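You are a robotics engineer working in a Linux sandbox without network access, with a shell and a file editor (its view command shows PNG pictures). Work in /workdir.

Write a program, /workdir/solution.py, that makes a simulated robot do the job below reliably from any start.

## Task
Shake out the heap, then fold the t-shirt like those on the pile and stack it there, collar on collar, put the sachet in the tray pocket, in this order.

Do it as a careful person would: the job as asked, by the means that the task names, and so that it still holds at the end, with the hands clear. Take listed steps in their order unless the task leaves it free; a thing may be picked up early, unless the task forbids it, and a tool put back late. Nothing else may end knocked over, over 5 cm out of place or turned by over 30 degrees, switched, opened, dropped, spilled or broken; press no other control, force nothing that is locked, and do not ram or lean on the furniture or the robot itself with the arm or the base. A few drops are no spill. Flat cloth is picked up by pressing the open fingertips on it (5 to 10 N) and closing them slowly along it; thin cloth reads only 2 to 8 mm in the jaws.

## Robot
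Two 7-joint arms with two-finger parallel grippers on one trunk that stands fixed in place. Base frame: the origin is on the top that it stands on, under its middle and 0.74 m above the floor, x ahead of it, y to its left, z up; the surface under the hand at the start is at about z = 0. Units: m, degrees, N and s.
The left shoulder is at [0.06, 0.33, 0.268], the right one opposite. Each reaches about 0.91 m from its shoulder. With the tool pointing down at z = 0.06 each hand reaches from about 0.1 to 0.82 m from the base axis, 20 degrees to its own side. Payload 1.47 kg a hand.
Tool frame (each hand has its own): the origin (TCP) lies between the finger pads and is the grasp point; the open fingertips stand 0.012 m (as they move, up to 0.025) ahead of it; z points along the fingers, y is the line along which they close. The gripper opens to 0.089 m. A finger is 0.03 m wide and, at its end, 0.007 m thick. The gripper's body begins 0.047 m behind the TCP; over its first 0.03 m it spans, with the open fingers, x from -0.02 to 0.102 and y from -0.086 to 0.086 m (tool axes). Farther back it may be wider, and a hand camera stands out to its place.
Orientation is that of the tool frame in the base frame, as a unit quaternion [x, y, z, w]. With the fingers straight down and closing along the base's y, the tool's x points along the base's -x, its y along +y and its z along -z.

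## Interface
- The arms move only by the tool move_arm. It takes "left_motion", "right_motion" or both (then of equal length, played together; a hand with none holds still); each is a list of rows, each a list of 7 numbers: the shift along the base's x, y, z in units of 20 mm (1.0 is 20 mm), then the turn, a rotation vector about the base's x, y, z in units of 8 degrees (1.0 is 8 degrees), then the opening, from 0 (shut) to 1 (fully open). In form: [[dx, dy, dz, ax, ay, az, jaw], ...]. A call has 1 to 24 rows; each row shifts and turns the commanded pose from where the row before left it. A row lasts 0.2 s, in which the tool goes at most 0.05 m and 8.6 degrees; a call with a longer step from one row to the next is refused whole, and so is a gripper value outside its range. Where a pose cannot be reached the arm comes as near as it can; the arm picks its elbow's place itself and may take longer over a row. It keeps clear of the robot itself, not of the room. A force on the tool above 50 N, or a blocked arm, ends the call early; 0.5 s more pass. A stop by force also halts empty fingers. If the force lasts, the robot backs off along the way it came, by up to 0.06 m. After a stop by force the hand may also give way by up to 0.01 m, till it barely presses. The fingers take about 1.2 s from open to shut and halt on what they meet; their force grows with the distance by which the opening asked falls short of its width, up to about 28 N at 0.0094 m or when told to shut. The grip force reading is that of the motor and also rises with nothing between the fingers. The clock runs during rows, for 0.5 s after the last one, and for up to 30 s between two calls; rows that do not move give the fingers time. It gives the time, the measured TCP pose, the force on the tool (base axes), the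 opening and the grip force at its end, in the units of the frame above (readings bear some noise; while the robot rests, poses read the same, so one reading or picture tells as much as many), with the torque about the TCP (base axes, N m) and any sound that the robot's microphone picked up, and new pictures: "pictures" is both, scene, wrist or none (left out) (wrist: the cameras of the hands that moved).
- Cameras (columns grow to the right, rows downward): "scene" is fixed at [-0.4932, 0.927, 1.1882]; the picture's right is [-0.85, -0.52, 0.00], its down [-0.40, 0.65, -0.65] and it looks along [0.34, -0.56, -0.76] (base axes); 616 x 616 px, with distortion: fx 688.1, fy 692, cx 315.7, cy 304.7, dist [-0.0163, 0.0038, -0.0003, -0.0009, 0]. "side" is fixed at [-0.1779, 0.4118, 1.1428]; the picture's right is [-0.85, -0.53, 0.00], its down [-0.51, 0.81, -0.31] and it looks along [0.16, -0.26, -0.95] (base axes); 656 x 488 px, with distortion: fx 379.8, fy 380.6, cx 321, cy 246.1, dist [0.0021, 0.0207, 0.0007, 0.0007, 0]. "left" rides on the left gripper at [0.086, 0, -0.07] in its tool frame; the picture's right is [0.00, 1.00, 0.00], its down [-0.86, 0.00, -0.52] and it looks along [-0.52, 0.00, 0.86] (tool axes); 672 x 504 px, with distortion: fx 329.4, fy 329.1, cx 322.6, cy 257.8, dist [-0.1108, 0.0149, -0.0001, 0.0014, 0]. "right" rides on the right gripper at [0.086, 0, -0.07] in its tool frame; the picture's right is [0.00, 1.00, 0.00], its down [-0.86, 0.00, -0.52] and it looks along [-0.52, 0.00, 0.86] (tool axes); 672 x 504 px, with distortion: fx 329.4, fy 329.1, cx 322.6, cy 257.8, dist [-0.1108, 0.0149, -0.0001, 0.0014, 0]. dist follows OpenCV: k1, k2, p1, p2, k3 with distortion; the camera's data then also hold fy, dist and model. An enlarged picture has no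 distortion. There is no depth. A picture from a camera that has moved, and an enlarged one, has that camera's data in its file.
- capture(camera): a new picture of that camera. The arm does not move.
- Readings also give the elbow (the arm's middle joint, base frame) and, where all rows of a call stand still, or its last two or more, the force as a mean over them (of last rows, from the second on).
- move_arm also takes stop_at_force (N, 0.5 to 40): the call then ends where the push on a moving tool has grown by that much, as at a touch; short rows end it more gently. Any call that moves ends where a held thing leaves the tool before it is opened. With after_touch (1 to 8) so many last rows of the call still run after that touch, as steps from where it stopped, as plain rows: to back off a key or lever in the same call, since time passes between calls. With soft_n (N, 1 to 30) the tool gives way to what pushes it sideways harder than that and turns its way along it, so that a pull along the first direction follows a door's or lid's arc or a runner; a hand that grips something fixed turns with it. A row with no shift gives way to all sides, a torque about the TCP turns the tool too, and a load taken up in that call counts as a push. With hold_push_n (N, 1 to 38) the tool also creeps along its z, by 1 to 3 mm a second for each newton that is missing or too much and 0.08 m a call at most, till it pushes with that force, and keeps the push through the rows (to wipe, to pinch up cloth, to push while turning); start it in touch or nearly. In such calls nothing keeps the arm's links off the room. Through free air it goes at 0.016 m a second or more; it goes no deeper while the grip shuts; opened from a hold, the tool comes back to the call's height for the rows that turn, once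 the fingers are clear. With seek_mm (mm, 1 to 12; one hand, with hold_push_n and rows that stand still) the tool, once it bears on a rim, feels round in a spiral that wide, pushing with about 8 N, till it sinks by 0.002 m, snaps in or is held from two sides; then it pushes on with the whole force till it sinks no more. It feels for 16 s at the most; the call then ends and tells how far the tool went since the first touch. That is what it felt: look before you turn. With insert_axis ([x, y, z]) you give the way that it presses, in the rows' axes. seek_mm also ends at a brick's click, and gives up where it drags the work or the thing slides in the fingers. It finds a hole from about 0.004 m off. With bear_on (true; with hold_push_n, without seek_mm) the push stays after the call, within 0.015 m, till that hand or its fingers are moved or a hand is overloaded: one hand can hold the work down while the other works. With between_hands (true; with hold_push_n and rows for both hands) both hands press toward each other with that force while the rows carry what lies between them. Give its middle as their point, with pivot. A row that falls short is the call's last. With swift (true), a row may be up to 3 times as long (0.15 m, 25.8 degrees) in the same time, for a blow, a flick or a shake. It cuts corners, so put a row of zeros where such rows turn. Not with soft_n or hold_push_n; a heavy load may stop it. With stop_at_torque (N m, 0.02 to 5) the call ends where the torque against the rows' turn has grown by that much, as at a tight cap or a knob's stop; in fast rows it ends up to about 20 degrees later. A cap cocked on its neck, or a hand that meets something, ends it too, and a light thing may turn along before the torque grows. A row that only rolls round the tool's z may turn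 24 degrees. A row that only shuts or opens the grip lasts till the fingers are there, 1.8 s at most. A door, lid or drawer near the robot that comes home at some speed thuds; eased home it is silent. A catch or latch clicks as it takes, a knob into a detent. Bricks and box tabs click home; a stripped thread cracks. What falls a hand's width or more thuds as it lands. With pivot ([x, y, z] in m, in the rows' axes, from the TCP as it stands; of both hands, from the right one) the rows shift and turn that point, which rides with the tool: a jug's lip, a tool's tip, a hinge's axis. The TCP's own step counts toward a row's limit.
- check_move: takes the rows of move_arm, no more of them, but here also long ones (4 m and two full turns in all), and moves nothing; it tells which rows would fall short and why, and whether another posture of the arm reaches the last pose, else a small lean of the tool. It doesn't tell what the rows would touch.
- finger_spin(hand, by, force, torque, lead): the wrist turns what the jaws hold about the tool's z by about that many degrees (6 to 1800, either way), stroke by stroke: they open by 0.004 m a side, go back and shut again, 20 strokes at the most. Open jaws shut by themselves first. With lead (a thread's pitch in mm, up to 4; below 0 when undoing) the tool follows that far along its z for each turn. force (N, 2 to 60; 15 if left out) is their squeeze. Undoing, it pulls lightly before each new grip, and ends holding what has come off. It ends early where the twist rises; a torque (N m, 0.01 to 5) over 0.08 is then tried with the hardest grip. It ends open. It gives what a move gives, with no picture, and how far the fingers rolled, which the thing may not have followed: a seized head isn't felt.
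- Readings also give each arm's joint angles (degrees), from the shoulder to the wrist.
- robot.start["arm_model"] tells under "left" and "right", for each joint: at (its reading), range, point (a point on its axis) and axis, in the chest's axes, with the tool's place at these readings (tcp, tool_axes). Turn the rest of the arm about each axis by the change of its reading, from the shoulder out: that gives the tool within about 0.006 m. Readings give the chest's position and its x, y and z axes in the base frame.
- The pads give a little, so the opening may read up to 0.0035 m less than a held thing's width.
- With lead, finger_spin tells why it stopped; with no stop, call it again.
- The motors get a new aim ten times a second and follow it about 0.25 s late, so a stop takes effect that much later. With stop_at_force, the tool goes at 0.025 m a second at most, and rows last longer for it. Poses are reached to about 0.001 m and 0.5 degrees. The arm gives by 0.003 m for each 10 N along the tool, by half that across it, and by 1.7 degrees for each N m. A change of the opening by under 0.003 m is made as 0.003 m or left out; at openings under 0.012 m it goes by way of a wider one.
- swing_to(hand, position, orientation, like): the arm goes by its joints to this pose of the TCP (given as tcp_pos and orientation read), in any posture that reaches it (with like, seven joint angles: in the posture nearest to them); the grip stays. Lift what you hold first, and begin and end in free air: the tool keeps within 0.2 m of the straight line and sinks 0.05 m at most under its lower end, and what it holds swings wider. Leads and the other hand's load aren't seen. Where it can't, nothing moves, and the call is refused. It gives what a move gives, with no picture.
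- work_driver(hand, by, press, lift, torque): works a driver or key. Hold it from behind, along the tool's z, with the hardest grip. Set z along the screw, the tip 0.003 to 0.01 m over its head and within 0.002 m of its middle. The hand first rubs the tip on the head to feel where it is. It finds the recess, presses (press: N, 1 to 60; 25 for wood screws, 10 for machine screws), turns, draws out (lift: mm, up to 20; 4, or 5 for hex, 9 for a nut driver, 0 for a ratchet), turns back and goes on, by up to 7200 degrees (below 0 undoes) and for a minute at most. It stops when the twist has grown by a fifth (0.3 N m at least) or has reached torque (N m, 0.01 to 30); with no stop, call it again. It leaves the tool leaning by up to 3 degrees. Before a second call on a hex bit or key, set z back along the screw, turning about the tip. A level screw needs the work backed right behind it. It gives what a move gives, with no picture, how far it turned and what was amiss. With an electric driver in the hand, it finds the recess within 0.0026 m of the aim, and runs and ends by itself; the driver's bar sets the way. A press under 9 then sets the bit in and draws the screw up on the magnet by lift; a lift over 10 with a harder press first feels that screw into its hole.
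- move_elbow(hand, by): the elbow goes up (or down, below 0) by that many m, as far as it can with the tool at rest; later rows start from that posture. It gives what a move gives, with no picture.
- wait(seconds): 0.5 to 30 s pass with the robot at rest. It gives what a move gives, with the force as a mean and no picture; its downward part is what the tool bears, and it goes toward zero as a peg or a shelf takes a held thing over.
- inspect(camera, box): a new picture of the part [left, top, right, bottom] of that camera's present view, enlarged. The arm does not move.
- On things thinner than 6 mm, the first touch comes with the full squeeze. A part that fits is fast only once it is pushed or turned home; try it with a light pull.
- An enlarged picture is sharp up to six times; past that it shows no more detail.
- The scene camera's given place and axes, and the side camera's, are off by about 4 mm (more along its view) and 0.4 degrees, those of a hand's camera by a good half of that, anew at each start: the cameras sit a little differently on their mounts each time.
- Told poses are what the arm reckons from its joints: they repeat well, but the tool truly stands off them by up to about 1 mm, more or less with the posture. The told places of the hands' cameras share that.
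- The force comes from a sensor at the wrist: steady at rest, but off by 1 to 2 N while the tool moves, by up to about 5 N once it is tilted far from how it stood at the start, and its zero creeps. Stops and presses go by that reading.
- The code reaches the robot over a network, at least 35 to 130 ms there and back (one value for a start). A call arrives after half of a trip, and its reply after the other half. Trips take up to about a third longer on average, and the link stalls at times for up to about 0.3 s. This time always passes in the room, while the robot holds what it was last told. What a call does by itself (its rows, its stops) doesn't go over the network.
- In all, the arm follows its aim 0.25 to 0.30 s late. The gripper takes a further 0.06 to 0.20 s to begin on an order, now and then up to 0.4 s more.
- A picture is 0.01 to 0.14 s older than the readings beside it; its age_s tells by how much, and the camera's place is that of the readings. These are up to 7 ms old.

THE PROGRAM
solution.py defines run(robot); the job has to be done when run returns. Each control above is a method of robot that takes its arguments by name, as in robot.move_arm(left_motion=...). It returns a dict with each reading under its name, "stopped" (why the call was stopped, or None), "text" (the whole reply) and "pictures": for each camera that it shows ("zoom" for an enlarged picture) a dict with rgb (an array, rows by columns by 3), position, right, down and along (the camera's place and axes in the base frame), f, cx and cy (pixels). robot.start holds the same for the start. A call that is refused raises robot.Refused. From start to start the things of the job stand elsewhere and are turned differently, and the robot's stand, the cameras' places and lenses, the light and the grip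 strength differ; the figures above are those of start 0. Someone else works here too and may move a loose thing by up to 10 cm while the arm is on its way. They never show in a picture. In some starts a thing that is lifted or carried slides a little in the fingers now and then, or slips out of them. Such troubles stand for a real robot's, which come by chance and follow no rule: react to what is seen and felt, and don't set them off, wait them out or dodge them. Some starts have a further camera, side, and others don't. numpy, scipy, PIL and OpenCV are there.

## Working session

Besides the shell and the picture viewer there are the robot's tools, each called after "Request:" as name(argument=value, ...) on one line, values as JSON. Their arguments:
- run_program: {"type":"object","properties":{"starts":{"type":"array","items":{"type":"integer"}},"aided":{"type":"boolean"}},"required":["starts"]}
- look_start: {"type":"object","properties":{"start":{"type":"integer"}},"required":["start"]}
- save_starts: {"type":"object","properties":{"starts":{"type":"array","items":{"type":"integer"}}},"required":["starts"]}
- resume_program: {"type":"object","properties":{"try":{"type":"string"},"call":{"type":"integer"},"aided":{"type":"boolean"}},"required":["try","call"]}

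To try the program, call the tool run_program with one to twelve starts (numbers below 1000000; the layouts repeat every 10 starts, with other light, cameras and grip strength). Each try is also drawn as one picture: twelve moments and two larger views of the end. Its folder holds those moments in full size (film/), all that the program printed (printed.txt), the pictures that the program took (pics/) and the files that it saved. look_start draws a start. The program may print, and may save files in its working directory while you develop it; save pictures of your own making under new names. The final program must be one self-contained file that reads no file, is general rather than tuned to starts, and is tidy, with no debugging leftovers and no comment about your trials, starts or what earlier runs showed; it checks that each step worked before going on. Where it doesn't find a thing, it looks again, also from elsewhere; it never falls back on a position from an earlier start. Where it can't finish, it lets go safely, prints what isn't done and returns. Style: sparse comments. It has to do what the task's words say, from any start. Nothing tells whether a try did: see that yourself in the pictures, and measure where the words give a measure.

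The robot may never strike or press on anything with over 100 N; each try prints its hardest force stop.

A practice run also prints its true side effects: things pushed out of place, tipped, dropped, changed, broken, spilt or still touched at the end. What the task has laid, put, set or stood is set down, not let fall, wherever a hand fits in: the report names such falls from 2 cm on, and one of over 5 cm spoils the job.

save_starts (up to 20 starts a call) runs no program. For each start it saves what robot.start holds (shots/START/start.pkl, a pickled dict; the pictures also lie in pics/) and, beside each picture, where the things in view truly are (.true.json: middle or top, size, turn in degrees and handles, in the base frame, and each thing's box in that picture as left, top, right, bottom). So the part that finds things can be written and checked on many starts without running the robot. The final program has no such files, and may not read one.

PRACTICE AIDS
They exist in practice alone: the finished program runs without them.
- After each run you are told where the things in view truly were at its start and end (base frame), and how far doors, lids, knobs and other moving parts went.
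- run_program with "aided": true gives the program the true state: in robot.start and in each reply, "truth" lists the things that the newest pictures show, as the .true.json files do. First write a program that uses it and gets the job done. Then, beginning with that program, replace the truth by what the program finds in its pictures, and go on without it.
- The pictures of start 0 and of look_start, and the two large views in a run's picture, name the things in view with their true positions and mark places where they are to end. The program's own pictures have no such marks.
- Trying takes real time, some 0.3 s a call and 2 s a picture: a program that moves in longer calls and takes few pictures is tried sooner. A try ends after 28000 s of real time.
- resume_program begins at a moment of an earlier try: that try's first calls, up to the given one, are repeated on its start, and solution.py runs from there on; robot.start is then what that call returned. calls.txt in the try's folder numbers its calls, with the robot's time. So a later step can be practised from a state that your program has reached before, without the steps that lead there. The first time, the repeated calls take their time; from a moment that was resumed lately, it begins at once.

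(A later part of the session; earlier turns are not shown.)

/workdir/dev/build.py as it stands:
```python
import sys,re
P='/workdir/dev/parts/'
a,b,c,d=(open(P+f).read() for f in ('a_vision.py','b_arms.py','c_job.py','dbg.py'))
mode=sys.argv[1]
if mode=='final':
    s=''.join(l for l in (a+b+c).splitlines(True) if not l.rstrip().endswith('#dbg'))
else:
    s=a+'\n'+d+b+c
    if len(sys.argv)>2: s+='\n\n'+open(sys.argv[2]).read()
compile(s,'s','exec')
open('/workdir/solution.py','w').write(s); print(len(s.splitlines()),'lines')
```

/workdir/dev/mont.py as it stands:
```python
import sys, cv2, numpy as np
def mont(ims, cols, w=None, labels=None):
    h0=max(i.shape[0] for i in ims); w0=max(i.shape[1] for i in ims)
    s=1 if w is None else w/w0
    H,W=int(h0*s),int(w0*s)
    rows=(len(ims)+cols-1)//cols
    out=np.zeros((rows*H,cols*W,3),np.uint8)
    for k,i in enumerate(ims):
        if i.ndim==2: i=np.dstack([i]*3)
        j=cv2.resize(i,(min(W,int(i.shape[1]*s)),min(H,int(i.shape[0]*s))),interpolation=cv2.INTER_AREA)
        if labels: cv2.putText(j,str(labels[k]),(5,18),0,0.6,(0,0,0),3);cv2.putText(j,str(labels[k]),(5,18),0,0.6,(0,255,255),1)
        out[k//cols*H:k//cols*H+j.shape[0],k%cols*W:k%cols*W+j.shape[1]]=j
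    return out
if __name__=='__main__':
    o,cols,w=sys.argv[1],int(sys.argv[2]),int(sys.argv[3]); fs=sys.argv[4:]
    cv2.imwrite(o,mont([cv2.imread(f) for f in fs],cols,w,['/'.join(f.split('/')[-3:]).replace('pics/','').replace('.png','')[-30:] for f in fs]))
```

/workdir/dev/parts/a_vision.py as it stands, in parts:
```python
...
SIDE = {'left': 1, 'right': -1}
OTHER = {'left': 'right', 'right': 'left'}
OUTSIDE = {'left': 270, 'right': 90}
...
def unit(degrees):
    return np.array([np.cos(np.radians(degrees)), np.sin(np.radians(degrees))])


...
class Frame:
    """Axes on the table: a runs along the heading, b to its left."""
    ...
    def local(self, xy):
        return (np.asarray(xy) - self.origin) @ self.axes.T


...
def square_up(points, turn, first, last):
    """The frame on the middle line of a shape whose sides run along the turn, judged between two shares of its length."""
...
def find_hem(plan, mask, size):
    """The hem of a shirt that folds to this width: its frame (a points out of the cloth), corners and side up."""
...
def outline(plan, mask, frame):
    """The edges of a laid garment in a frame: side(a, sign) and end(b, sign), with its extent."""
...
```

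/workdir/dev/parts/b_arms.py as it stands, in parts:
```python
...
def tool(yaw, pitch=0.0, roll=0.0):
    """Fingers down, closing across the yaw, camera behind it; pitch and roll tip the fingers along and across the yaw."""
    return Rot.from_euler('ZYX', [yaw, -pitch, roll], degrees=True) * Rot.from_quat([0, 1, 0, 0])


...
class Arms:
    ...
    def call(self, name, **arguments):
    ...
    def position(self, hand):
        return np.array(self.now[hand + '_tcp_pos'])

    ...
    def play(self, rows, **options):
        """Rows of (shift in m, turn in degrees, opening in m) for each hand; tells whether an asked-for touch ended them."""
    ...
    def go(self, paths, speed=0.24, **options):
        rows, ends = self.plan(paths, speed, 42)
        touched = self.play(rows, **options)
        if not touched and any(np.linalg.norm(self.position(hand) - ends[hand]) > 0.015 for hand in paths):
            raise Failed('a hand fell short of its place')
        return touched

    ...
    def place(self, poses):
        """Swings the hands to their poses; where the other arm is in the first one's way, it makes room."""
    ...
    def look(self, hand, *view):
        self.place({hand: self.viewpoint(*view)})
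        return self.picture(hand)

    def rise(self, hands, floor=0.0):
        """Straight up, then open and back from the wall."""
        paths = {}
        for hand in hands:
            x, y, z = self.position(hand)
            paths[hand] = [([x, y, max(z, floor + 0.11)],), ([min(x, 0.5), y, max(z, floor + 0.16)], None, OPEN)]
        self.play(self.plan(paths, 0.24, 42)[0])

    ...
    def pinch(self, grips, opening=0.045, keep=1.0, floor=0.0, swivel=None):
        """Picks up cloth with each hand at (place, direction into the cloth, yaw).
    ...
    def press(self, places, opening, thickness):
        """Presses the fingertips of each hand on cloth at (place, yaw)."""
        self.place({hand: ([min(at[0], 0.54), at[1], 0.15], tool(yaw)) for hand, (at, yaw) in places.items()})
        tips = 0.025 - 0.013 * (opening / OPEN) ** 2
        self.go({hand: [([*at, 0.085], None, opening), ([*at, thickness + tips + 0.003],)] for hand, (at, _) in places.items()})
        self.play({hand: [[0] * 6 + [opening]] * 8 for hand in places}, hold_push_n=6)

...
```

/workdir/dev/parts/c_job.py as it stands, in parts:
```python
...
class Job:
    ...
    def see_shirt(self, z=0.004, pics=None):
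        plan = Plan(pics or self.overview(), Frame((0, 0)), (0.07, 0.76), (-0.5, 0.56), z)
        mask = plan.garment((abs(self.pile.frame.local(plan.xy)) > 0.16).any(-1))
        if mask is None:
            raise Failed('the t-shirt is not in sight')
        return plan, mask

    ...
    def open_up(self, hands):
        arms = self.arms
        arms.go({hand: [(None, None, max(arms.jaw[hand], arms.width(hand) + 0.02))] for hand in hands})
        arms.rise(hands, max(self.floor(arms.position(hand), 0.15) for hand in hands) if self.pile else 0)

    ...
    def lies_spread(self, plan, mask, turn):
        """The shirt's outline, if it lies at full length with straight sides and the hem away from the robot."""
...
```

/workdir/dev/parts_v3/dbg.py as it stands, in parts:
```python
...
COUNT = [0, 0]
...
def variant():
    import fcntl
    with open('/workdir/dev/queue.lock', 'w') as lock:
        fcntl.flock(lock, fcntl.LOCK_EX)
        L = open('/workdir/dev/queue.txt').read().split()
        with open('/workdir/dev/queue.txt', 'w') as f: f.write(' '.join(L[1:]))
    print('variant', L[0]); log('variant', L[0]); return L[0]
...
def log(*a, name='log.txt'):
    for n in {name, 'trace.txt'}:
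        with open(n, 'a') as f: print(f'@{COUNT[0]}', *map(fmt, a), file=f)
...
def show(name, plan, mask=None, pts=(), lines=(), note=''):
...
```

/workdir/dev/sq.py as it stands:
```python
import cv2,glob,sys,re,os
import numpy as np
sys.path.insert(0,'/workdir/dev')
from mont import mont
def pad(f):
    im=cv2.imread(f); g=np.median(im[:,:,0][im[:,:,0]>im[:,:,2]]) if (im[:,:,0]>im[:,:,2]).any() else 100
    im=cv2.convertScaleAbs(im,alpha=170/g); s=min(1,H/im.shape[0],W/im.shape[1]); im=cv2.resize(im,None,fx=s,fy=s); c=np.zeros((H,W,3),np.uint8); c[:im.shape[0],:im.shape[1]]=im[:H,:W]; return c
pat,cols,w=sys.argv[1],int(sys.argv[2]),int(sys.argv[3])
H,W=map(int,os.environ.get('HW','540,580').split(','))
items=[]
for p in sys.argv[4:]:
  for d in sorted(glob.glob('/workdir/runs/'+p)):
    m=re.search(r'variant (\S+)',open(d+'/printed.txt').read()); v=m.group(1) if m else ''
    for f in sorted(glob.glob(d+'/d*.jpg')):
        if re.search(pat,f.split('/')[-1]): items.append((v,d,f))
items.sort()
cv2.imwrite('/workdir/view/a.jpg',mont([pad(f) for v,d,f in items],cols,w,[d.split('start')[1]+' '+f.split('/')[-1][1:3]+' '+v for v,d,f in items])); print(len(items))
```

View /workdir/view/a.jpg

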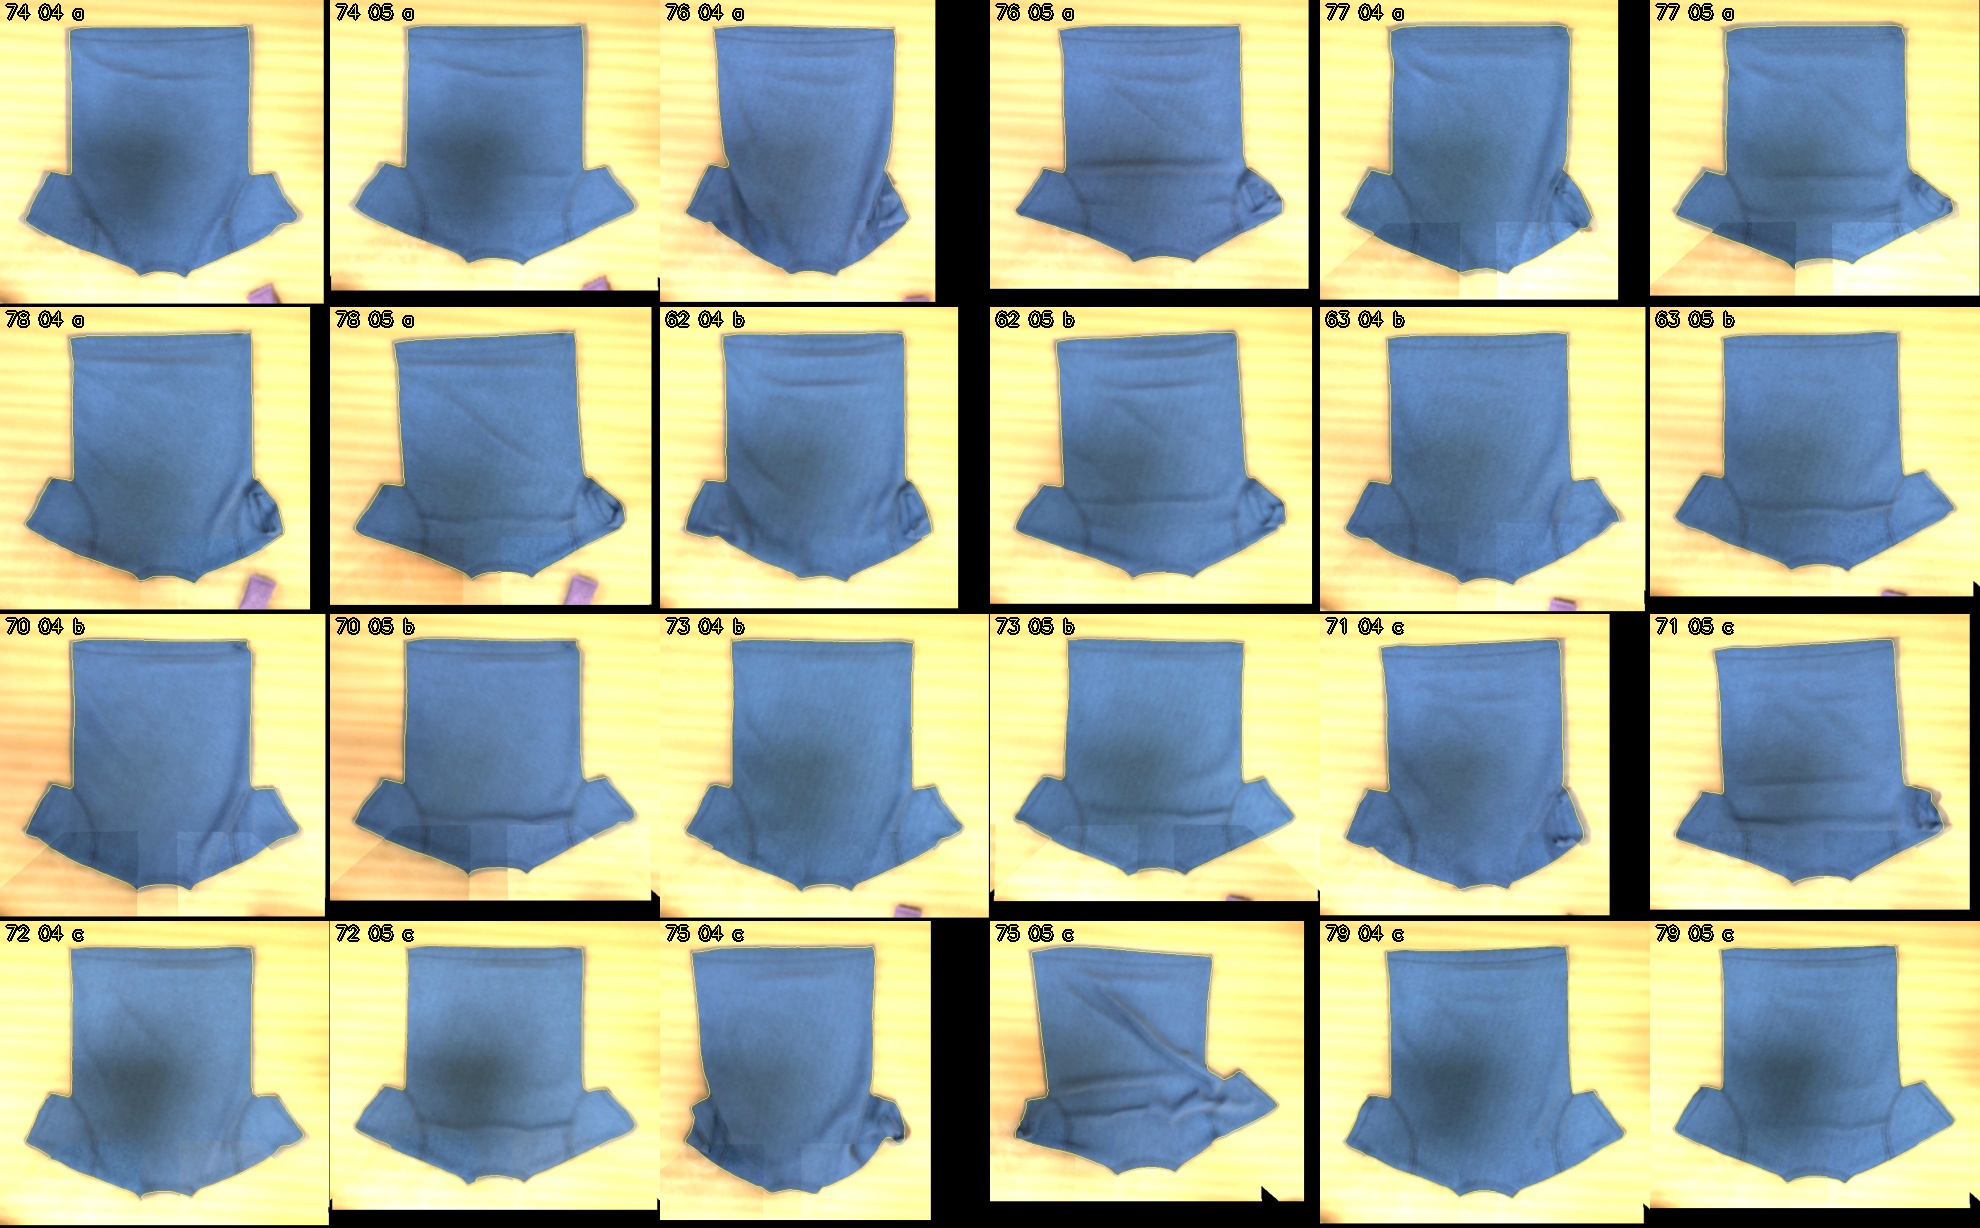

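```bash
cd /workdir && cat > dev/x3.py <<'E'
def state(job, name='spread'):
    plan, mask = job.see_shirt()
    hem = find_hem(plan, mask, job.pile.width)
    show(name, plan, mask, [], [], [hem and vars(hem)])
    job.lies_spread(plan, mask, hem.frame.turn if hem else 0)
    return outline(plan, mask, square_up(plan.xy[mask], hem.frame.turn if hem else 0, 0.58, 0.95))
def wipe(job, shirt, force, outside, jaw=0.025):
    arms = job.arms
    a = shirt.hem - 0.315
    yaw = {hand: shirt.frame.turn + outside * OUTSIDE[hand] for hand in SIDE}
    at = {hand: shirt.frame(a, side * 0.105) for hand, side in SIDE.items()}
    arms.press({hand: (at[hand], yaw[hand]) for hand in SIDE}, jaw, 0.005)
    for hand, side in SIDE.items():
        arms.play({OTHER[hand]: [[0] * 6 + [jaw]] * 5}, hold_push_n=12, bear_on=True)
        out = side * unit(shirt.frame.turn + 90)
        arms.play({hand: [[0] * 6 + [jaw]] * 6 + [[*0.014 * out, 0, 0, 0, 0, jaw]] * 5}, hold_push_n=force)
        arms.play({hand: [[*0.014 * out, 0, 0, 0, 0, jaw]] * 6}, hold_push_n=force)
        log(arms.now[OTHER[hand] + '_ft_force'], name='trace.txt')
        if hand == 'left':
            arms.go({hand: [([*arms.position(hand)[:2], 0.07],), ([*at[hand], 0.07],), ([*at[hand], 0.031],)]})
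    arms.rise(SIDE)
def run(robot):
    v = variant()
    job = Job(robot); arms = job.arms
    arms.wall = 0.698
    job.pile = pile = SimpleNamespace(frame=Frame([0.151, 0.581], 4.8), width=0.179, length=0.226, z=0.042)
    shirt = state(job)
    try:
        wipe(job, shirt, *eval(v))
    except Failed as e:
        print(e); arms.rise(SIDE)
    state(job, 'wiped')
E
python dev/build.py dev dev/x3.py && echo "(2.5,0) (2.5,1)" > dev/queue.txt
```

```text
1200 lines
```

Request:
resume_program(try="025_start77", call=48)

```text
start 77: the program ran to its end; ended at 143 s after 18 calls; force stops 0; side effects: none; picture: runs/030_start77/film.png
truly, at the start (base frame, m): blue t-shirt middle [0.342, -0.175, 0.028], its own corners (two of the hem, then the upper outer ends) [[0.281, -0.15, 0.002], [0.3, -0.24, 0.002], [0.327, -0.27, 0.001], [0.307, -0.088, 0.001]], the middle of its top edge [0.438, -0.206, 0.002], 21% lying open; sachet middle [0.076, -0.141, 0.011], turned -95.0 degrees; tray pocket top [-0.006, 0.576, 0.008], turned 88.0 degrees
truly, at the end (base frame, m): blue t-shirt middle [0.386, 0.045, 0.003], its own corners (two of the hem, then the upper outer ends) [[0.596, 0.213, 0.012], [0.606, -0.096, 0.007], [0.278, -0.203, 0.008], [0.283, 0.288, 0.003]], the middle of its top edge [0.194, 0.044, 0.002], 95% lying open; sachet middle [0.076, -0.141, 0.011], turned -95.0 degrees; tray pocket top [-0.006, 0.576, 0.008], turned 88.0 degrees
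variant (2.5,0)
stopped in row 6 (right hand): the held thing left the tool; the commanded pose is now the measured one
```

Request:
resume_program(try="025_start77", call=48)

```text
start 77: the program ran to its end; ended at 133 s after 18 calls; force stops 0; side effects: none; picture: runs/031_start77/film.png
truly, at the start (base frame, m): blue t-shirt middle [0.342, -0.175, 0.028], its own corners (two of the hem, then the upper outer ends) [[0.281, -0.15, 0.002], [0.3, -0.24, 0.002], [0.327, -0.27, 0.001], [0.307, -0.088, 0.001]], the middle of its top edge [0.438, -0.206, 0.002], 21% lying open; sachet middle [0.076, -0.141, 0.011], turned -95.0 degrees; tray pocket top [-0.006, 0.576, 0.008], turned 88.0 degrees
truly, at the end (base frame, m): blue t-shirt middle [0.372, 0.025, 0.006], its own corners (two of the hem, then the upper outer ends) [[0.554, 0.182, 0.013], [0.569, -0.123, 0.007], [0.252, -0.182, 0.008], [0.352, 0.254, 0.001]], the middle of its top edge [0.207, 0.06, 0.002], 81% lying open; sachet middle [0.076, -0.141, 0.011], turned -95.0 degrees; tray pocket top [-0.006, 0.576, 0.008], turned 88.0 degrees
variant (2.5,1)
```

```bash
cd /workdir; python dev/sq.py 'spread|wiped' 4 480 '03[01]_*'; for d in runs/03[01]_*; do grep -v -E "capture|swing|collar" $d/trace.txt | cut -c1-130 | sed 's/ q=.*//' | tail -32; done
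```

```text
4
@2 d01 spread [{frame: F([0.617 0.027] 0.0), corners: {1: [-0.009  0.161], -1: [-0.005 -0.155]}, face_up: False, score: 0.961}]
@2 flat {turn: 0.486, mid: [0.617 0.028], length: 0.438, lo: [0.82  0.867], hi: [0.893 0.889], slope: 0.042, sleeves: {1: 1.089, -
     l [0.299, 0.1237, 0.1492] w=0.0884 g=0.0 F=[-0.6, 0.1, 0.2]
     r [0.3063, -0.086, 0.1497] w=0.0887 g=0.1 F=[-0.1, 0.0, 0.2]
@5 move_arm t=114.6 real=3.9
     l [0.2979, 0.1236, 0.0324] w=0.0252 g=0.1 F=[-0.1, 0.0, 0.1]
     r [0.3051, -0.0866, 0.032] w=0.0252 g=0.0 F=[-0.3, -0.2, 0.3]
@6 move_arm t=116.7 real=28.0
     l [0.2989, 0.1227, 0.0278] w=0.0252 g=0.2 F=[-2.0, 0.3, 6.7]
     r [0.306, -0.0862, 0.0291] w=0.0257 g=0.3 F=[-0.3, -0.9, 5.9]
@7 move_arm t=118.3 real=18.4
     r [0.3061, -0.0859, 0.0287] w=0.0257 g=0.8 F=[-2.0, -2.2, 12.2]
@8 move_arm t=121.1 real=32.2
     l [0.2961, 0.1932, 0.0279] w=0.0257 g=0.1 F=[-0.3, -2.8, 3.1]
@9 move_arm t=123.5 real=35.5
     l [0.2929, 0.277, 0.0277] w=0.024 g=0.3 F=[-0.3, -3.6, 4.5]
@9 [-1.400, 2.300, 13.700]
@10 move_arm t=125.3 real=21.0
     l [0.2987, 0.1234, 0.0305] w=0.0236 g=0.0 F=[-0.5, -0.1, 0.1]
@11 move_arm t=126.9 real=16.0
     l [0.2995, 0.1226, 0.0275] w=0.0236 g=0.5 F=[-1.0, 1.2, 9.6]
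@12 move_arm t=129.6 real=25.4
     r [0.308, -0.1564, 0.0286] w=0.024 g=0.0 F=[0.3, 1.9, 2.6]
@13 move_arm t=131.5 real=15.4 STOP=stopped in row 6 (right hand): the held thing left the tool; the commanded pose is now the mea
     r [0.3107, -0.2274, 0.0284] w=0.0236 g=0.0 F=[-0.4, 0.3, 1.4]
@14 move_arm t=133.4 real=6.2
     l [0.2979, 0.1242, 0.1549] w=0.086 g=0.1 F=[-0.1, 0.1, -0.1]
     r [0.3105, -0.2276, 0.1603] w=0.0887 g=0.2 F=[-0.2, 0.0, -0.1]
     l [0.3028, 0.1599, 0.4151] w=0.0887 g=0.1 F=[0.0, -0.1, -0.1]
     r [0.3034, -0.0998, 0.4153] w=0.0887 g=0.1 F=[0.5, -0.6, 0.8]
@18 d02 wiped [{frame: F([0.607 0.047] 0.0), corners: {1: [-0.011  0.164], -1: [-0.001 -0.148]}, face_up: False, score: 0.901}]
@18 flat {turn: 1.109, mid: [0.607 0.053], length: 0.427, lo: [0.858 0.863], hi: [0.879 0.912], slope: 0.045, sleeves: {1: 1.358, 
@2 flat {turn: 0.469, mid: [0.617 0.028], length: 0.438, lo: [0.82  0.868], hi: [0.893 0.889], slope: 0.042, sleeves: {1: 1.088, -
     l [0.2994, 0.1238, 0.1497] w=0.0884 g=0.0 F=[-0.3, -0.2, 0.2]
     r [0.3057, -0.0857, 0.1504] w=0.0887 g=0.1 F=[0.0, 0.2, -0.6]
@5 move_arm t=110.6 real=8.3
     l [0.2988, 0.1233, 0.032] w=0.0252 g=0.1 F=[-0.1, -0.2, 0.1]
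     r [0.3061, -0.0867, 0.0317] w=0.0216 g=0.9 F=[0.0, 0.0, 0.3]
@6 move_arm t=112.7 real=28.1
     l [0.299, 0.1228, 0.0277] w=0.0257 g=1.0 F=[-2.0, 0.2, 6.9]
     r [0.3059, -0.0865, 0.0284] w=0.0245 g=0.6 F=[-0.2, -1.1, 5.5]
@7 move_arm t=114.3 real=14.8
     r [0.3062, -0.0861, 0.028] w=0.0248 g=0.5 F=[-1.9, -3.1, 13.5]
@8 move_arm t=117.1 real=31.3
     l [0.2958, 0.1925, 0.0279] w=0.0252 g=0.0 F=[0.0, -4.7, 1.8]
@9 move_arm t=119.0 real=29.6
     l [0.2948, 0.2725, 0.0285] w=0.0248 g=0.1 F=[1.1, -22.8, 1.7]
@9 [-3.400, 18.700, 14.200]
@10 move_arm t=120.8 real=20.3
     l [0.2959, 0.1285, 0.0287] w=0.0252 g=0.0 F=[-0.3, -0.8, 1.5]
@11 move_arm t=122.4 real=18.9
     l [0.2975, 0.128, 0.0276] w=0.0257 g=1.0 F=[-2.6, 1.1, 10.8]
@12 move_arm t=125.2 real=41.3
     r [0.3089, -0.1525, 0.029] w=0.0245 g=0.0 F=[-1.0, 9.4, 1.3]
@13 move_arm t=127.6 real=34.8
     r [0.3108, -0.241, 0.0266] w=0.0245 g=0.1 F=[0.2, 0.2, 0.1]
@13 [1.700, -3.100, 13.300]
@14 move_arm t=129.2 real=12.4
     l [0.2961, 0.129, 0.1534] w=0.0881 g=0.1 F=[-0.3, -0.1, 0.1]
     r [0.311, -0.241, 0.1597] w=0.0887 g=0.0 F=[-0.2, 0.0, 0.2]
     l [0.303, 0.1603, 0.4157] w=0.0887 g=0.0 F=[-0.1, -0.2, 0.0]
     r [0.3028, -0.1002, 0.416] w=0.0887 g=0.0 F=[0.5, -0.6, 0.8]
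@18 d02 wiped [{frame: F([0.572 0.017] 0.0), corners: {1: [-0.018  0.162], -1: [-0.002 -0.146]}, face_up: False, score: 0.753}]
@18 flat {turn: 4.819, mid: [0.569 0.025], length: 0.377, lo: [0.825 0.824], hi: [1.393 0.858], slope: 0.034, sleeves: {1: 1.358, 
```

View /workdir/view/a.jpg

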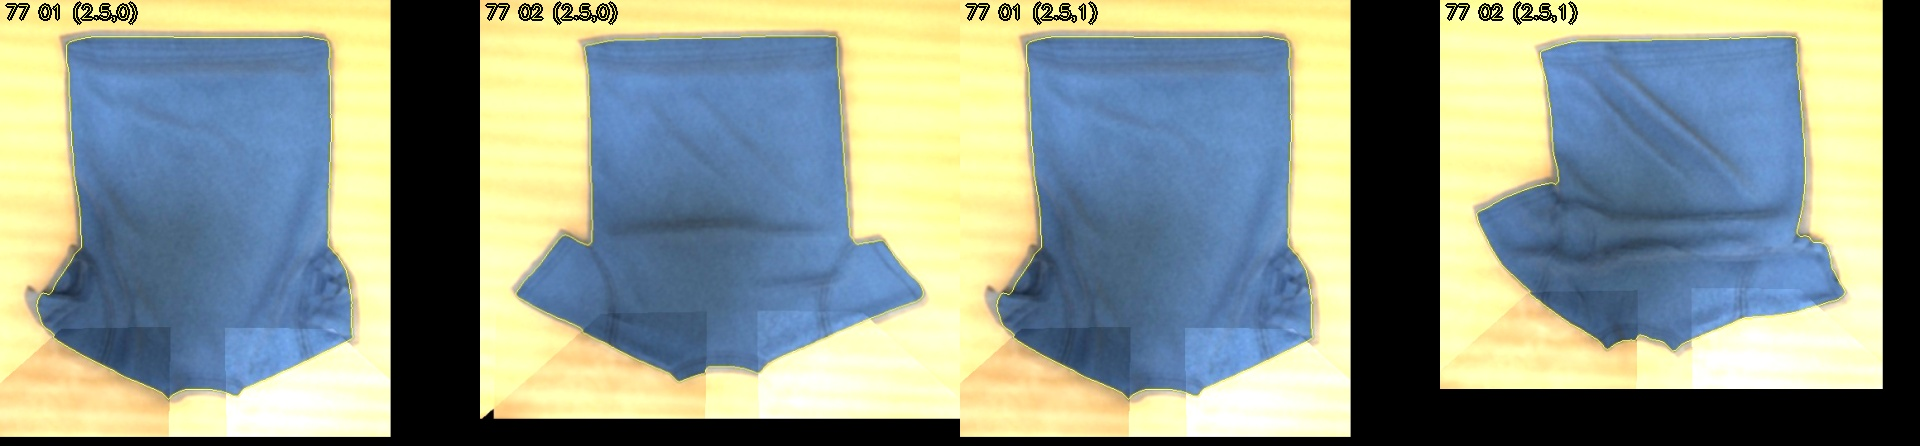

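```bash
cd /workdir && cat > dev/x3.py <<'E'
def state(job, name='spread'):
    plan, mask = job.see_shirt()
    hem = find_hem(plan, mask, job.pile.width)
    show(name, plan, mask, [], [], [hem and vars(hem)])
    job.lies_spread(plan, mask, hem.frame.turn if hem else 0)
    return outline(plan, mask, square_up(plan.xy[mask], hem.frame.turn if hem else 0, 0.58, 0.95))
def wipe(job, shirt, sign, force, tilt, guard, jaw=0.025):
    arms, frame = job.arms, shirt.frame
    a = shirt.hem - 0.315
    wiper = 'left' if sign > 0 else 'right'
    at = {wiper: frame(a, sign * 0.11), OTHER[wiper]: frame(a, -sign * 0.08)}
    turn = {wiper: tool(frame.turn + 180, 0, sign * tilt), OTHER[wiper]: tool(frame.turn + 180)}
    log('axis', turn[wiper].apply([0, 0, 1]))
    arms.place({hand: ([*at[hand] + [0, side * 0.02], 0.15], turn[hand]) for hand, side in SIDE.items()})
    arms.go({hand: [([*at[hand] + [0, side * 0.01], 0.08], None, jaw), ([*at[hand], 0.032 + 0.0002 * tilt * (hand == wiper)],)] for hand, side in SIDE.items()})
    arms.play({OTHER[wiper]: [[0] * 6 + [jaw]] * 6}, hold_push_n=12, bear_on=True)
    out = sign * unit(frame.turn + 90)
    try:
        arms.play({wiper: [[0] * 6 + [jaw]] * 10 + [[*0.014 * out, 0, 0, 0, 0, jaw]] * 5}, hold_push_n=force, **guard)
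        arms.play({wiper: [[*0.014 * out, 0, 0, 0, 0, jaw]] * 7}, hold_push_n=force, **guard)
    except Failed as e:
        print(e)
    arms.rise(SIDE)
def run(robot):
    v = variant()
    job = Job(robot); arms = job.arms
    arms.wall = 0.698
    job.pile = pile = SimpleNamespace(frame=Frame([0.151, 0.581], 4.8), width=0.179, length=0.226, z=0.042)
    shirt = state(job)
    for sign in (1, -1):
        wipe(job, shirt, sign, *eval(v))
    state(job, 'wiped')
E
python dev/build.py dev dev/x3.py && echo "(1.5,0,{}) (2,15,dict(stop_at_force=9))" > dev/queue.txt
```

```text
1200 lines
```

Request:
resume_program(try="025_start77", call=48)

```text
start 77: the program ran to its end; ended at 135 s after 20 calls; force stops 0; side effects: none; picture: runs/032_start77/film.png
truly, at the start (base frame, m): blue t-shirt middle [0.342, -0.175, 0.028], its own corners (two of the hem, then the upper outer ends) [[0.281, -0.15, 0.002], [0.3, -0.24, 0.002], [0.327, -0.27, 0.001], [0.307, -0.088, 0.001]], the middle of its top edge [0.438, -0.206, 0.002], 21% lying open; sachet middle [0.076, -0.141, 0.011], turned -95.0 degrees; tray pocket top [-0.006, 0.576, 0.008], turned 88.0 degrees
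truly, at the end (base frame, m): blue t-shirt middle [0.39, 0.03, 0.003], its own corners (two of the hem, then the upper outer ends) [[0.603, 0.19, 0.016], [0.61, -0.123, 0.011], [0.278, -0.214, 0.005], [0.287, 0.278, 0.007]], the middle of its top edge [0.195, 0.032, 0.002], 97% lying open; sachet middle [0.076, -0.141, 0.011], turned -95.0 degrees; tray pocket top [-0.006, 0.576, 0.008], turned 88.0 degrees
variant (1.5,0,{})
```

Request:
resume_program(try="025_start77", call=48)

```text
start 77: the program ran to its end; ended at 145 s after 20 calls; force stops 0; side effects: none; picture: runs/033_start77/film.png
truly, at the start (base frame, m): blue t-shirt middle [0.342, -0.175, 0.028], its own corners (two of the hem, then the upper outer ends) [[0.281, -0.15, 0.002], [0.3, -0.24, 0.002], [0.327, -0.27, 0.001], [0.307, -0.088, 0.001]], the middle of its top edge [0.438, -0.206, 0.002], 21% lying open; sachet middle [0.076, -0.141, 0.011], turned -95.0 degrees; tray pocket top [-0.006, 0.576, 0.008], turned 88.0 degrees
truly, at the end (base frame, m): blue t-shirt middle [0.378, 0.022, 0.003], its own corners (two of the hem, then the upper outer ends) [[0.593, 0.175, 0.015], [0.589, -0.14, 0.011], [0.255, -0.206, 0.002], [0.276, 0.266, 0.007]], the middle of its top edge [0.186, 0.031, 0.002], 93% lying open; sachet middle [0.076, -0.141, 0.011], turned -95.0 degrees; tray pocket top [-0.006, 0.576, 0.008], turned 88.0 degrees
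variant (2,15,dict(stop_at_force=9))
```

```bash
cd /workdir; python dev/sq.py 'wiped' 4 480 '03[23]_*'; for d in runs/03[23]_*; do grep -v -E "capture|swing|collar" $d/trace.txt | cut -c1-190 | sed 's/ q=.*//' | grep -v "0.15\|0.41"; done
```

```text
2
@0 variant (1.5,0,{})
@2 flat {turn: 0.469, mid: [0.617 0.028], length: 0.438, lo: [0.82  0.868], hi: [0.893 0.889], slope: 0.042, sleeves: {1: 1.088, -1: 1.011}, narrowest: 0.844, area: 0.134}
@2 axis [ 0.  0. -1.]
@5 move_arm t=108.6 real=6.7
     l [0.2982, 0.1289, 0.0322] w=0.0252 g=0.0 F=[0.2, -0.2, 0.1]
@6 move_arm t=110.4 real=22.2
     r [0.3057, -0.0603, 0.0276] w=0.0257 g=0.6 F=[-1.8, -1.0, 11.5]
@7 move_arm t=113.9 real=42.9
     l [0.2961, 0.1983, 0.0279] w=0.0252 g=0.0 F=[-0.4, -1.9, 1.9]
@8 move_arm t=115.9 real=24.2
     l [0.2915, 0.2967, 0.028] w=0.0257 g=0.3 F=[-0.3, -0.7, 1.0]
@9 move_arm t=117.8 real=13.7
@9 axis [ 0.  0. -1.]
     l [0.2993, 0.1191, 0.1499] w=0.0884 g=0.0 F=[-0.1, 0.1, 0.1]
@12 move_arm t=122.3 real=5.9
     l [0.2996, 0.0984, 0.0319] w=0.0252 g=0.0 F=[-0.4, -0.3, 0.1]
     r [0.3058, -0.092, 0.0314] w=0.0252 g=0.0 F=[0.1, 0.1, 0.5]
@13 move_arm t=124.1 real=20.8
     l [0.3005, 0.0981, 0.0276] w=0.0252 g=0.1 F=[-2.0, 0.1, 10.4]
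@14 move_arm t=127.7 real=37.9
     r [0.3086, -0.1618, 0.0298] w=0.0252 g=0.0 F=[0.0, 0.2, 0.1]
@15 move_arm t=129.6 real=19.2
     r [0.3111, -0.2597, 0.0274] w=0.0252 g=0.0 F=[-0.1, 0.0, 0.2]
@16 move_arm t=131.8 real=8.1
@20 flat {turn: -0.503, mid: [0.615 0.029], length: 0.434, lo: [0.875 0.876], hi: [0.9   0.898], slope: 0.047, sleeves: {1: 1.378, -1: 1.371}, narrowest: 0.883, area: 0.144}
@0 variant (2,15,dict(stop_at_force=9))
@2 flat {turn: 0.490, mid: [0.617 0.028], length: 0.438, lo: [0.82  0.868], hi: [0.893 0.889], slope: 0.042, sleeves: {1: 1.089, -1: 1.008}, narrowest: 0.844, area: 0.134}
@2 axis [ 0.009 -0.259 -0.966]
     l [0.2993, 0.1485, 0.1496] w=0.0884 g=0.0 F=[-0.2, 0.1, 0.2]
     r [0.305, -0.0813, 0.1497] w=0.0887 g=0.1 F=[-0.1, -0.4, -0.1]
@5 move_arm t=108.3 real=7.7
     l [0.298, 0.1293, 0.035] w=0.0252 g=0.0 F=[-0.4, 0.2, 0.3]
     r [0.3045, -0.0614, 0.0317] w=0.0151 g=0.0 F=[-0.3, -0.6, 0.1]
@6 move_arm t=110.1 real=21.8
     r [0.3063, -0.0601, 0.0276] w=0.0252 g=1.0 F=[-0.9, -2.2, 11.8]
@7 move_arm t=116.0 real=63.8
     l [0.2959, 0.1954, 0.024] w=0.0248 g=0.0 F=[-0.2, -1.6, 2.8]
@8 move_arm t=120.4 real=58.4 STOP=stopped in row 7 (left hand): the force on the tool changed by as much as was asked; the commanded pose now li
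     l [0.2929, 0.2837, 0.0236] w=0.0252 g=0.1 F=[0.1, -1.7, 3.3]
@9 move_arm t=122.3 real=6.7
@9 axis [-0.009  0.259 -0.966]
     r [0.3062, -0.1117, 0.1495] w=0.0887 g=0.1 F=[-0.5, -0.2, -0.8]
     l [0.3, 0.118, 0.1491] w=0.0884 g=0.0 F=[-0.4, 0.2, -0.2]
@12 move_arm t=127.4 real=6.6
     l [0.2988, 0.1, 0.0324] w=0.0248 g=0.0 F=[-0.3, -0.1, -0.1]
     r [0.3048, -0.0903, 0.0349] w=0.0257 g=0.0 F=[0.1, 0.2, 0.3]
@13 move_arm t=129.2 real=9.0
     l [0.3005, 0.0982, 0.0274] w=0.0252 g=0.9 F=[-1.1, 1.8, 12.5]
@14 move_arm t=135.1 real=33.7
@15 move_arm t=139.6 real=29.6
     r [0.3124, -0.2531, 0.0235] w=0.026 g=3.1 F=[-0.1, 6.7, 8.5]
@16 move_arm t=140.9 real=5.2
@20 flat {turn: -2.527, mid: [0.6   0.012], length: 0.427, lo: [0.866 0.874], hi: [0.897 0.892], slope: 0.055, sleeves: {1: 1.338, -1: 1.321}, narrowest: 0.870, area: 0.138}
```

View /workdir/view/a.jpg

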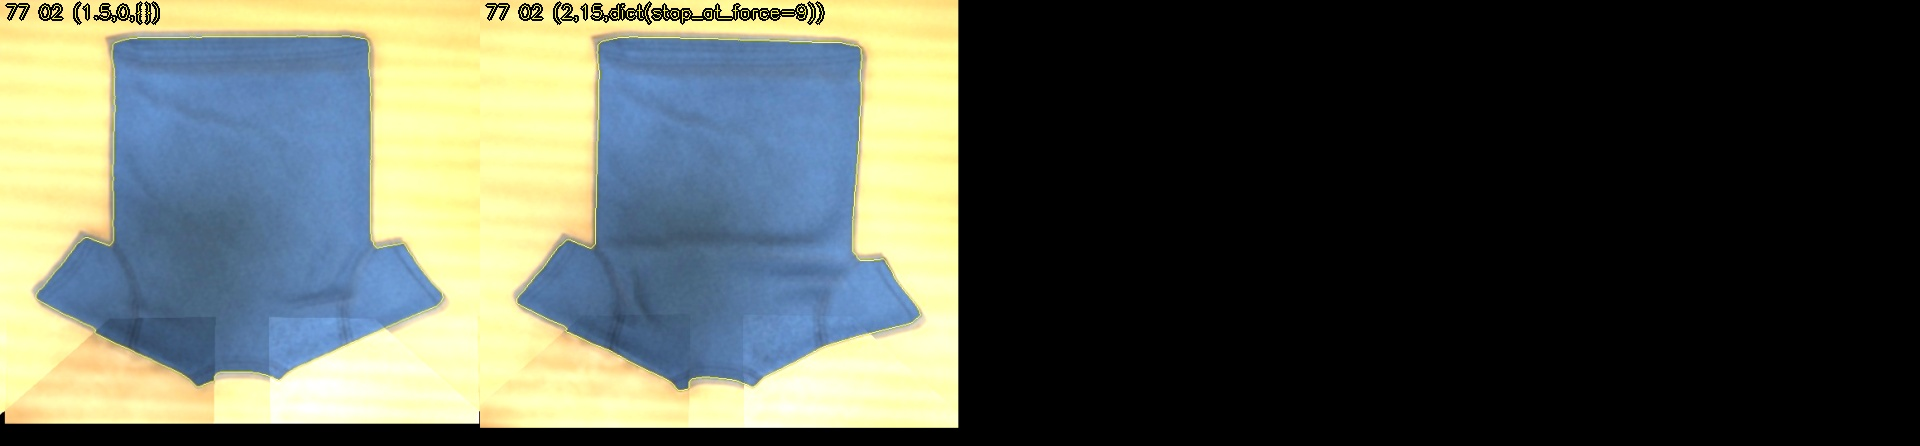

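```bash
cd /workdir && HW=330,300 python dev/sq.py 'packet' 8 240 '025_*'; sed -n '/@74 across/,/@82/p' runs/025_start74/trace.txt | cut -c1-150;  sed -n '/@89 across/,/@97/p' runs/025_start76/trace.txt | cut -c1-150 | grep -A2 "move_arm"
```

```text
15
@74 across 2.770 [0.615 0.029] [0.178 0.008]
@75 swing_to t=178.5 real=3.6
     l [0.2043, 0.074, 0.1503] w=0.0888 g=0.0 F=[-0.2, 0.0, 0.1] q=[59, -31, 4, 159, -2, 51, 156]
@76 swing_to t=181.0 real=4.0
     r [0.2109, -0.0555, 0.1497] w=0.0885 g=0.0 F=[0.2, -0.5, 0.1] q=[59, -26, 3, 156, -1, 49, 151]
@77 move_arm t=182.5 real=7.7
     l [0.2032, 0.0735, 0.0315] w=0.0549 g=0.0 F=[0.1, 0.1, 0.9] q=[55, -8, 7, 166, -5, 21, 160]
     r [0.209, -0.0564, 0.0314] w=0.0543 g=0.1 F=[0.6, -0.6, 0.0] q=[56, -5, 7, 162, -6, 21, 154]
@78 move_arm t=185.0 real=37.6
     l [0.2293, 0.0739, 0.0288] w=0.0039 g=21.9 F=[-1.3, -0.7, 5.2] q=[52, -5, 5, 164, -6, 19, 156]
     r [0.2352, -0.053, 0.03] w=0.0045 g=21.4 F=[-1.7, 0.2, 7.1] q=[53, -2, 5, 160, -8, 20, 152]
@79 move_arm t=189.6 real=55.7
     l [0.5705, 0.0933, 0.0603] w=0.0039 g=22.0 F=[-0.3, -0.6, 0.2] q=[37, 26, -12, 115, 0, 31, 120]
     r [0.5774, -0.0397, 0.0604] w=0.0045 g=21.9 F=[0.3, 0.3, 0.2] q=[39, 31, -9, 107, 0, 34, 119]
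@79 wads [0.004, 0.004]
@80 move_arm t=190.8 real=13.1
     l [0.5704, 0.0933, 0.0603] w=0.0207 g=0.1 F=[-0.2, 0.2, 0.0] q=[37, 26, -12, 115, 0, 31, 120]
     r [0.5773, -0.0398, 0.0603] w=0.0213 g=0.0 F=[0.4, -0.5, 0.0] q=[39, 31, -9, 107, 0, 34, 119]
@81 move_arm t=192.2 real=13.1
     l [0.6204, 0.0954, 0.0553] w=0.0207 g=0.0 F=[-0.3, 0.6, -0.2] q=[33, 34, -11, 104, 2, 35, 116]
     r [0.6272, -0.0373, 0.0557] w=0.0213 g=0.1 F=[0.5, -0.5, 0.3] q=[35, 39, -8, 95, 1, 38, 116]
@82 move_arm t=194.0 real=10.0
@92 move_arm t=203.9 real=6.8
     l [0.2084, 0.0836, 0.0314] w=0.0544 g=0.2 F=[0.1, 0.2, 0.8] q=[53, -9, 7, 167, -4, 20, 150]
     r [0.2021, -0.0456, 0.0313] w=0.0552 g=0.1 F=[0.3, 0.0, 0.0] q=[57, -4, 7, 161, -6, 21, 162]
@93 move_arm t=206.9 real=34.0
     l [0.2356, 0.0806, 0.03] w=0.0056 g=11.6 F=[1.2, 0.0, 8.3] q=[50, -6, 6, 164, -6, 19, 149]
     r [0.2287, -0.0449, 0.0295] w=0.0067 g=12.4 F=[-0.8, 0.3, 6.5] q=[55, -1, 5, 159, -6, 20, 158]
@94 move_arm t=212.2 real=77.3
     l [0.5695, 0.0675, 0.0579] w=0.004 g=19.8 F=[0.4, -1.1, -0.2] q=[37, 28, -9, 112, 0, 32, 116]
     r [0.5639, -0.0651, 0.0602] w=0.0053 g=20.0 F=[0.6, 1.0, 0.3] q=[39, 27, -10, 113, -2, 32, 125]
--
@95 move_arm t=213.4 real=19.2
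     l [0.5695, 0.0676, 0.0579] w=0.0211 g=0.0 F=[0.4, 0.2, -0.2] q=[37, 28, -9, 112, 0, 32, 116]
     r [0.5633, -0.0647, 0.0602] w=0.0223 g=0.0 F=[0.5, -0.2, 0.2] q=[39, 27, -10, 113, -2, 32, 125]
@96 move_arm t=214.9 real=16.3
     l [0.6194, 0.0657, 0.0533] w=0.0211 g=0.1 F=[0.5, -0.1, -0.1] q=[34, 36, -9, 100, 2, 36, 112]
     r [0.6129, -0.0669, 0.0553] w=0.0223 g=0.0 F=[0.3, -0.1, 0.1] q=[35, 35, -10, 102, 0, 36, 121]
@97 move_arm t=217.4 real=14.3
```

View /workdir/view/a.jpg

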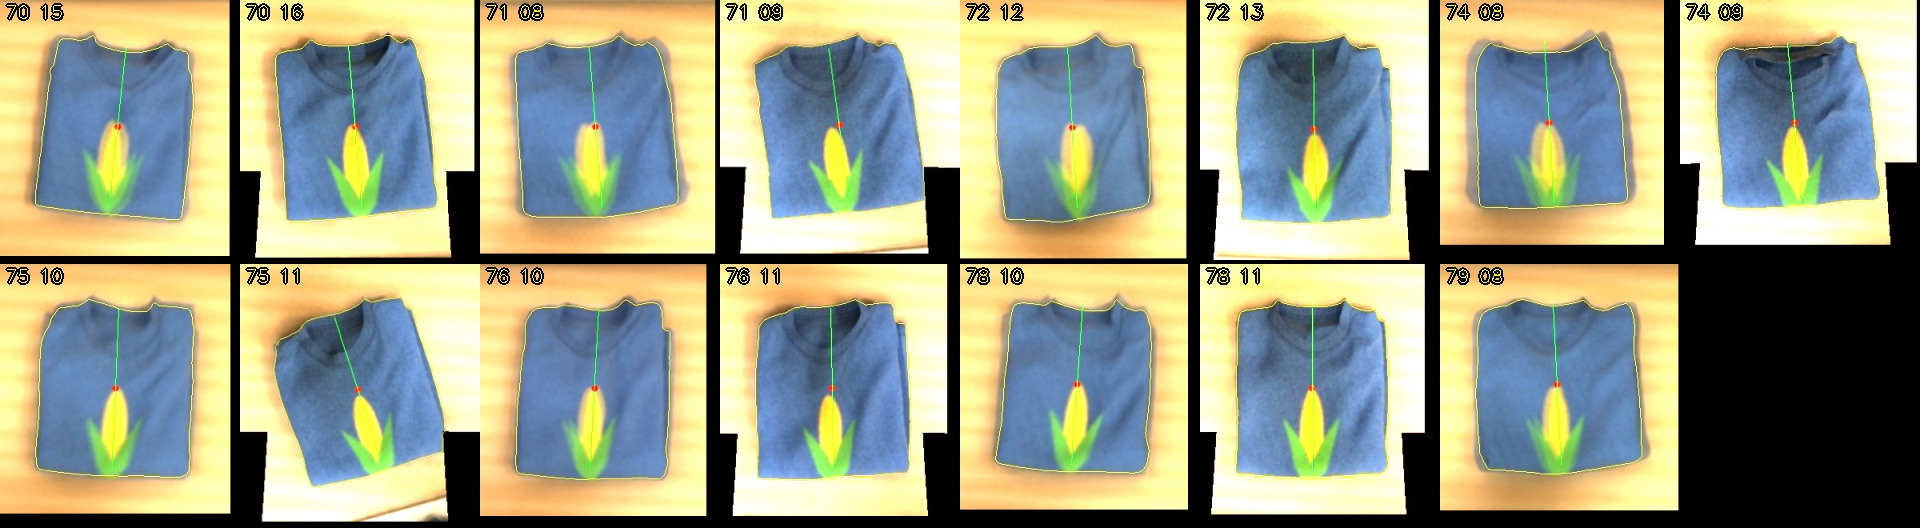

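```bash
cd /workdir && grep -E "pile|packet" runs/025_start72/log.txt | cut -c1-170; cat > dev/x5.py <<'E'
def note(job, tag):
    r = job.arms.call('capture', camera='left')
    cv2.imwrite(f'c{COUNT[0]:02d}.jpg', np.asarray(r['pictures']['left']['rgb'])[:, :, ::-1])
    f = job.pile.frame
    for t in r.get('truth', []):
        if 'own_corners' in t:
            log(tag, 'shirt', np.c_[f.local(np.array(t['own_corners'])[:2, :2]), np.array(t['own_corners'])[:2, 2]].tolist(), 'neck', f.local(t['neck'][:2]), t['neck'][2], 'top', t['top_z'])
        elif 'folded' in t['name']:
            log(tag, {k: v for k, v in t.items() if k not in ('box', 'name')})
    log(tag, 'hand', f.local(job.arms.position('left')[:2]), job.arms.position('left')[2], job.arms.now['left_ft_force'])
def run(robot):
    v = variant()
    job = Job(robot); arms = job.arms
    arms.wall = 0.698
    job.pile = pile = SimpleNamespace(frame=Frame([0.170, 0.566], -0.2), width=0.179, length=0.226, z=0.046)
    packet = SimpleNamespace(frame=Frame([0.467, 0.561], 1.1), width=0.194, length=0.233)
    arms.pinch({'left': (packet.frame(-packet.length / 2 + 0.0105), packet.frame.turn, packet.frame.turn + 270)}, keep=0.3, floor=0.002)
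    front = pile.length / 2
    steps = STEPS[v](front)
    for part in steps:
        arms.go({'left': [([*pile.frame(a), pile.z + z], tool(pile.frame.turn + 270)) for a, z in part]}, speed=0.12)
        note(job, 'step')
    job.open_up(['left'])
    arms.look('left', [*pile.frame.origin, 0.06], 0.34, 180, 8)
    note(job, 'end')
    cv2.imwrite('d99_oblique.jpg', np.asarray(arms.look('left', [*pile.frame.origin, 0.06], 0.28, 180, 50)['rgb'])[40:400, 150:510, ::-1])
STEPS = dict(a=lambda f: [[(f + 0.04, 0.065), (f - 0.01, 0.075)], [(f - 0.06, 0.075)], [(f - 0.11, 0.075)], [(f - 0.14, 0.075)], [(-f + 0.055, 0.075)], [(-f + 0.03, 0.055), (-f + 0.025, 0.042)]])
E
python dev/build.py dev dev/x5.py && echo "a" > dev/queue.txt
```

```text
@8 d01 pile {frame: F([0.169 0.566] -0.2), width: 0.182, length: 0.230, z: 0.036, fill: 0.949, out: 0.002, motif: [-0.072  0.003]}
@116 d12 packet {frame: F([0.521 0.061] 3.4), width: 0.188, length: 0.226, z: 0.015, fill: 0.922, out: 0.004, motif: [-0.076  0.   ]}
@124 d13 packet {frame: F([0.467 0.561] 1.1), width: 0.194, length: 0.233, z: 0.015, fill: 0.936, out: 0.002, motif: [-0.069  0.   ]}
@134 d14 pile {frame: F([0.166 0.563] -1.6), width: 0.185, length: 0.238, z: 0.068, fill: 0.929, out: 0.001, motif: [-0.069  0.001]}
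1195 lines
```

```bash
cd /workdir && sed -i 's/Frame(\[0.170, 0.566\], -0.2), width=0.179, length=0.226, z=0.046/Frame([0.169, 0.566], -0.2), width=0.182, length=0.230, z=0.048/' dev/x5.py && python dev/build.py dev dev/x5.py
```

```text
1195 lines
```

Request:
resume_program(try="025_start72", call=124, aided=true)

```text
start 72: the program ran to its end; ended at 273 s after 22 calls; force stops 0; side effects: none; picture: runs/034_start72/film.png
truly, at the start (base frame, m): blue t-shirt middle [0.322, -0.241, 0.028], its own corners (two of the hem, then the upper outer ends) [[0.263, -0.212, 0.002], [0.276, -0.303, 0.002], [0.301, -0.335, 0.001], [0.293, -0.152, 0.001]], the middle of its top edge [0.417, -0.279, 0.002], 20% lying open; sachet middle [0.063, -0.142, 0.011], turned -123.0 degrees; tray pocket top [0.008, 0.574, 0.008], turned 88.0 degrees; crank wheel middle [0.434, 0.2, 0.775], turned -90.0 degrees; lid board middle [0.519, 0.135, 0.746], turned -90.0 degrees
truly, at the end (base frame, m): blue t-shirt middle [0.168, 0.568, 0.063], its own corners (two of the hem, then the upper outer ends) [[0.256, 0.596, 0.06], [0.246, 0.538, 0.053], [0.215, 0.58, 0.054], [0.133, 0.606, 0.055]], the middle of its top edge [0.279, 0.572, 0.036], 27% lying open; sachet middle [0.063, -0.142, 0.011], turned -123.0 degrees; tray pocket top [0.008, 0.574, 0.008], turned 88.0 degrees; folded t-shirt middle [0.143, 0.565, 0.039], turned -91.0 degrees; folded t-shirt middle [0.171, 0.565, 0.018], turned -93.0 degrees; linen tray middle [0.132, 0.569, 0.013], turned -92.0 degrees
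variant a
```

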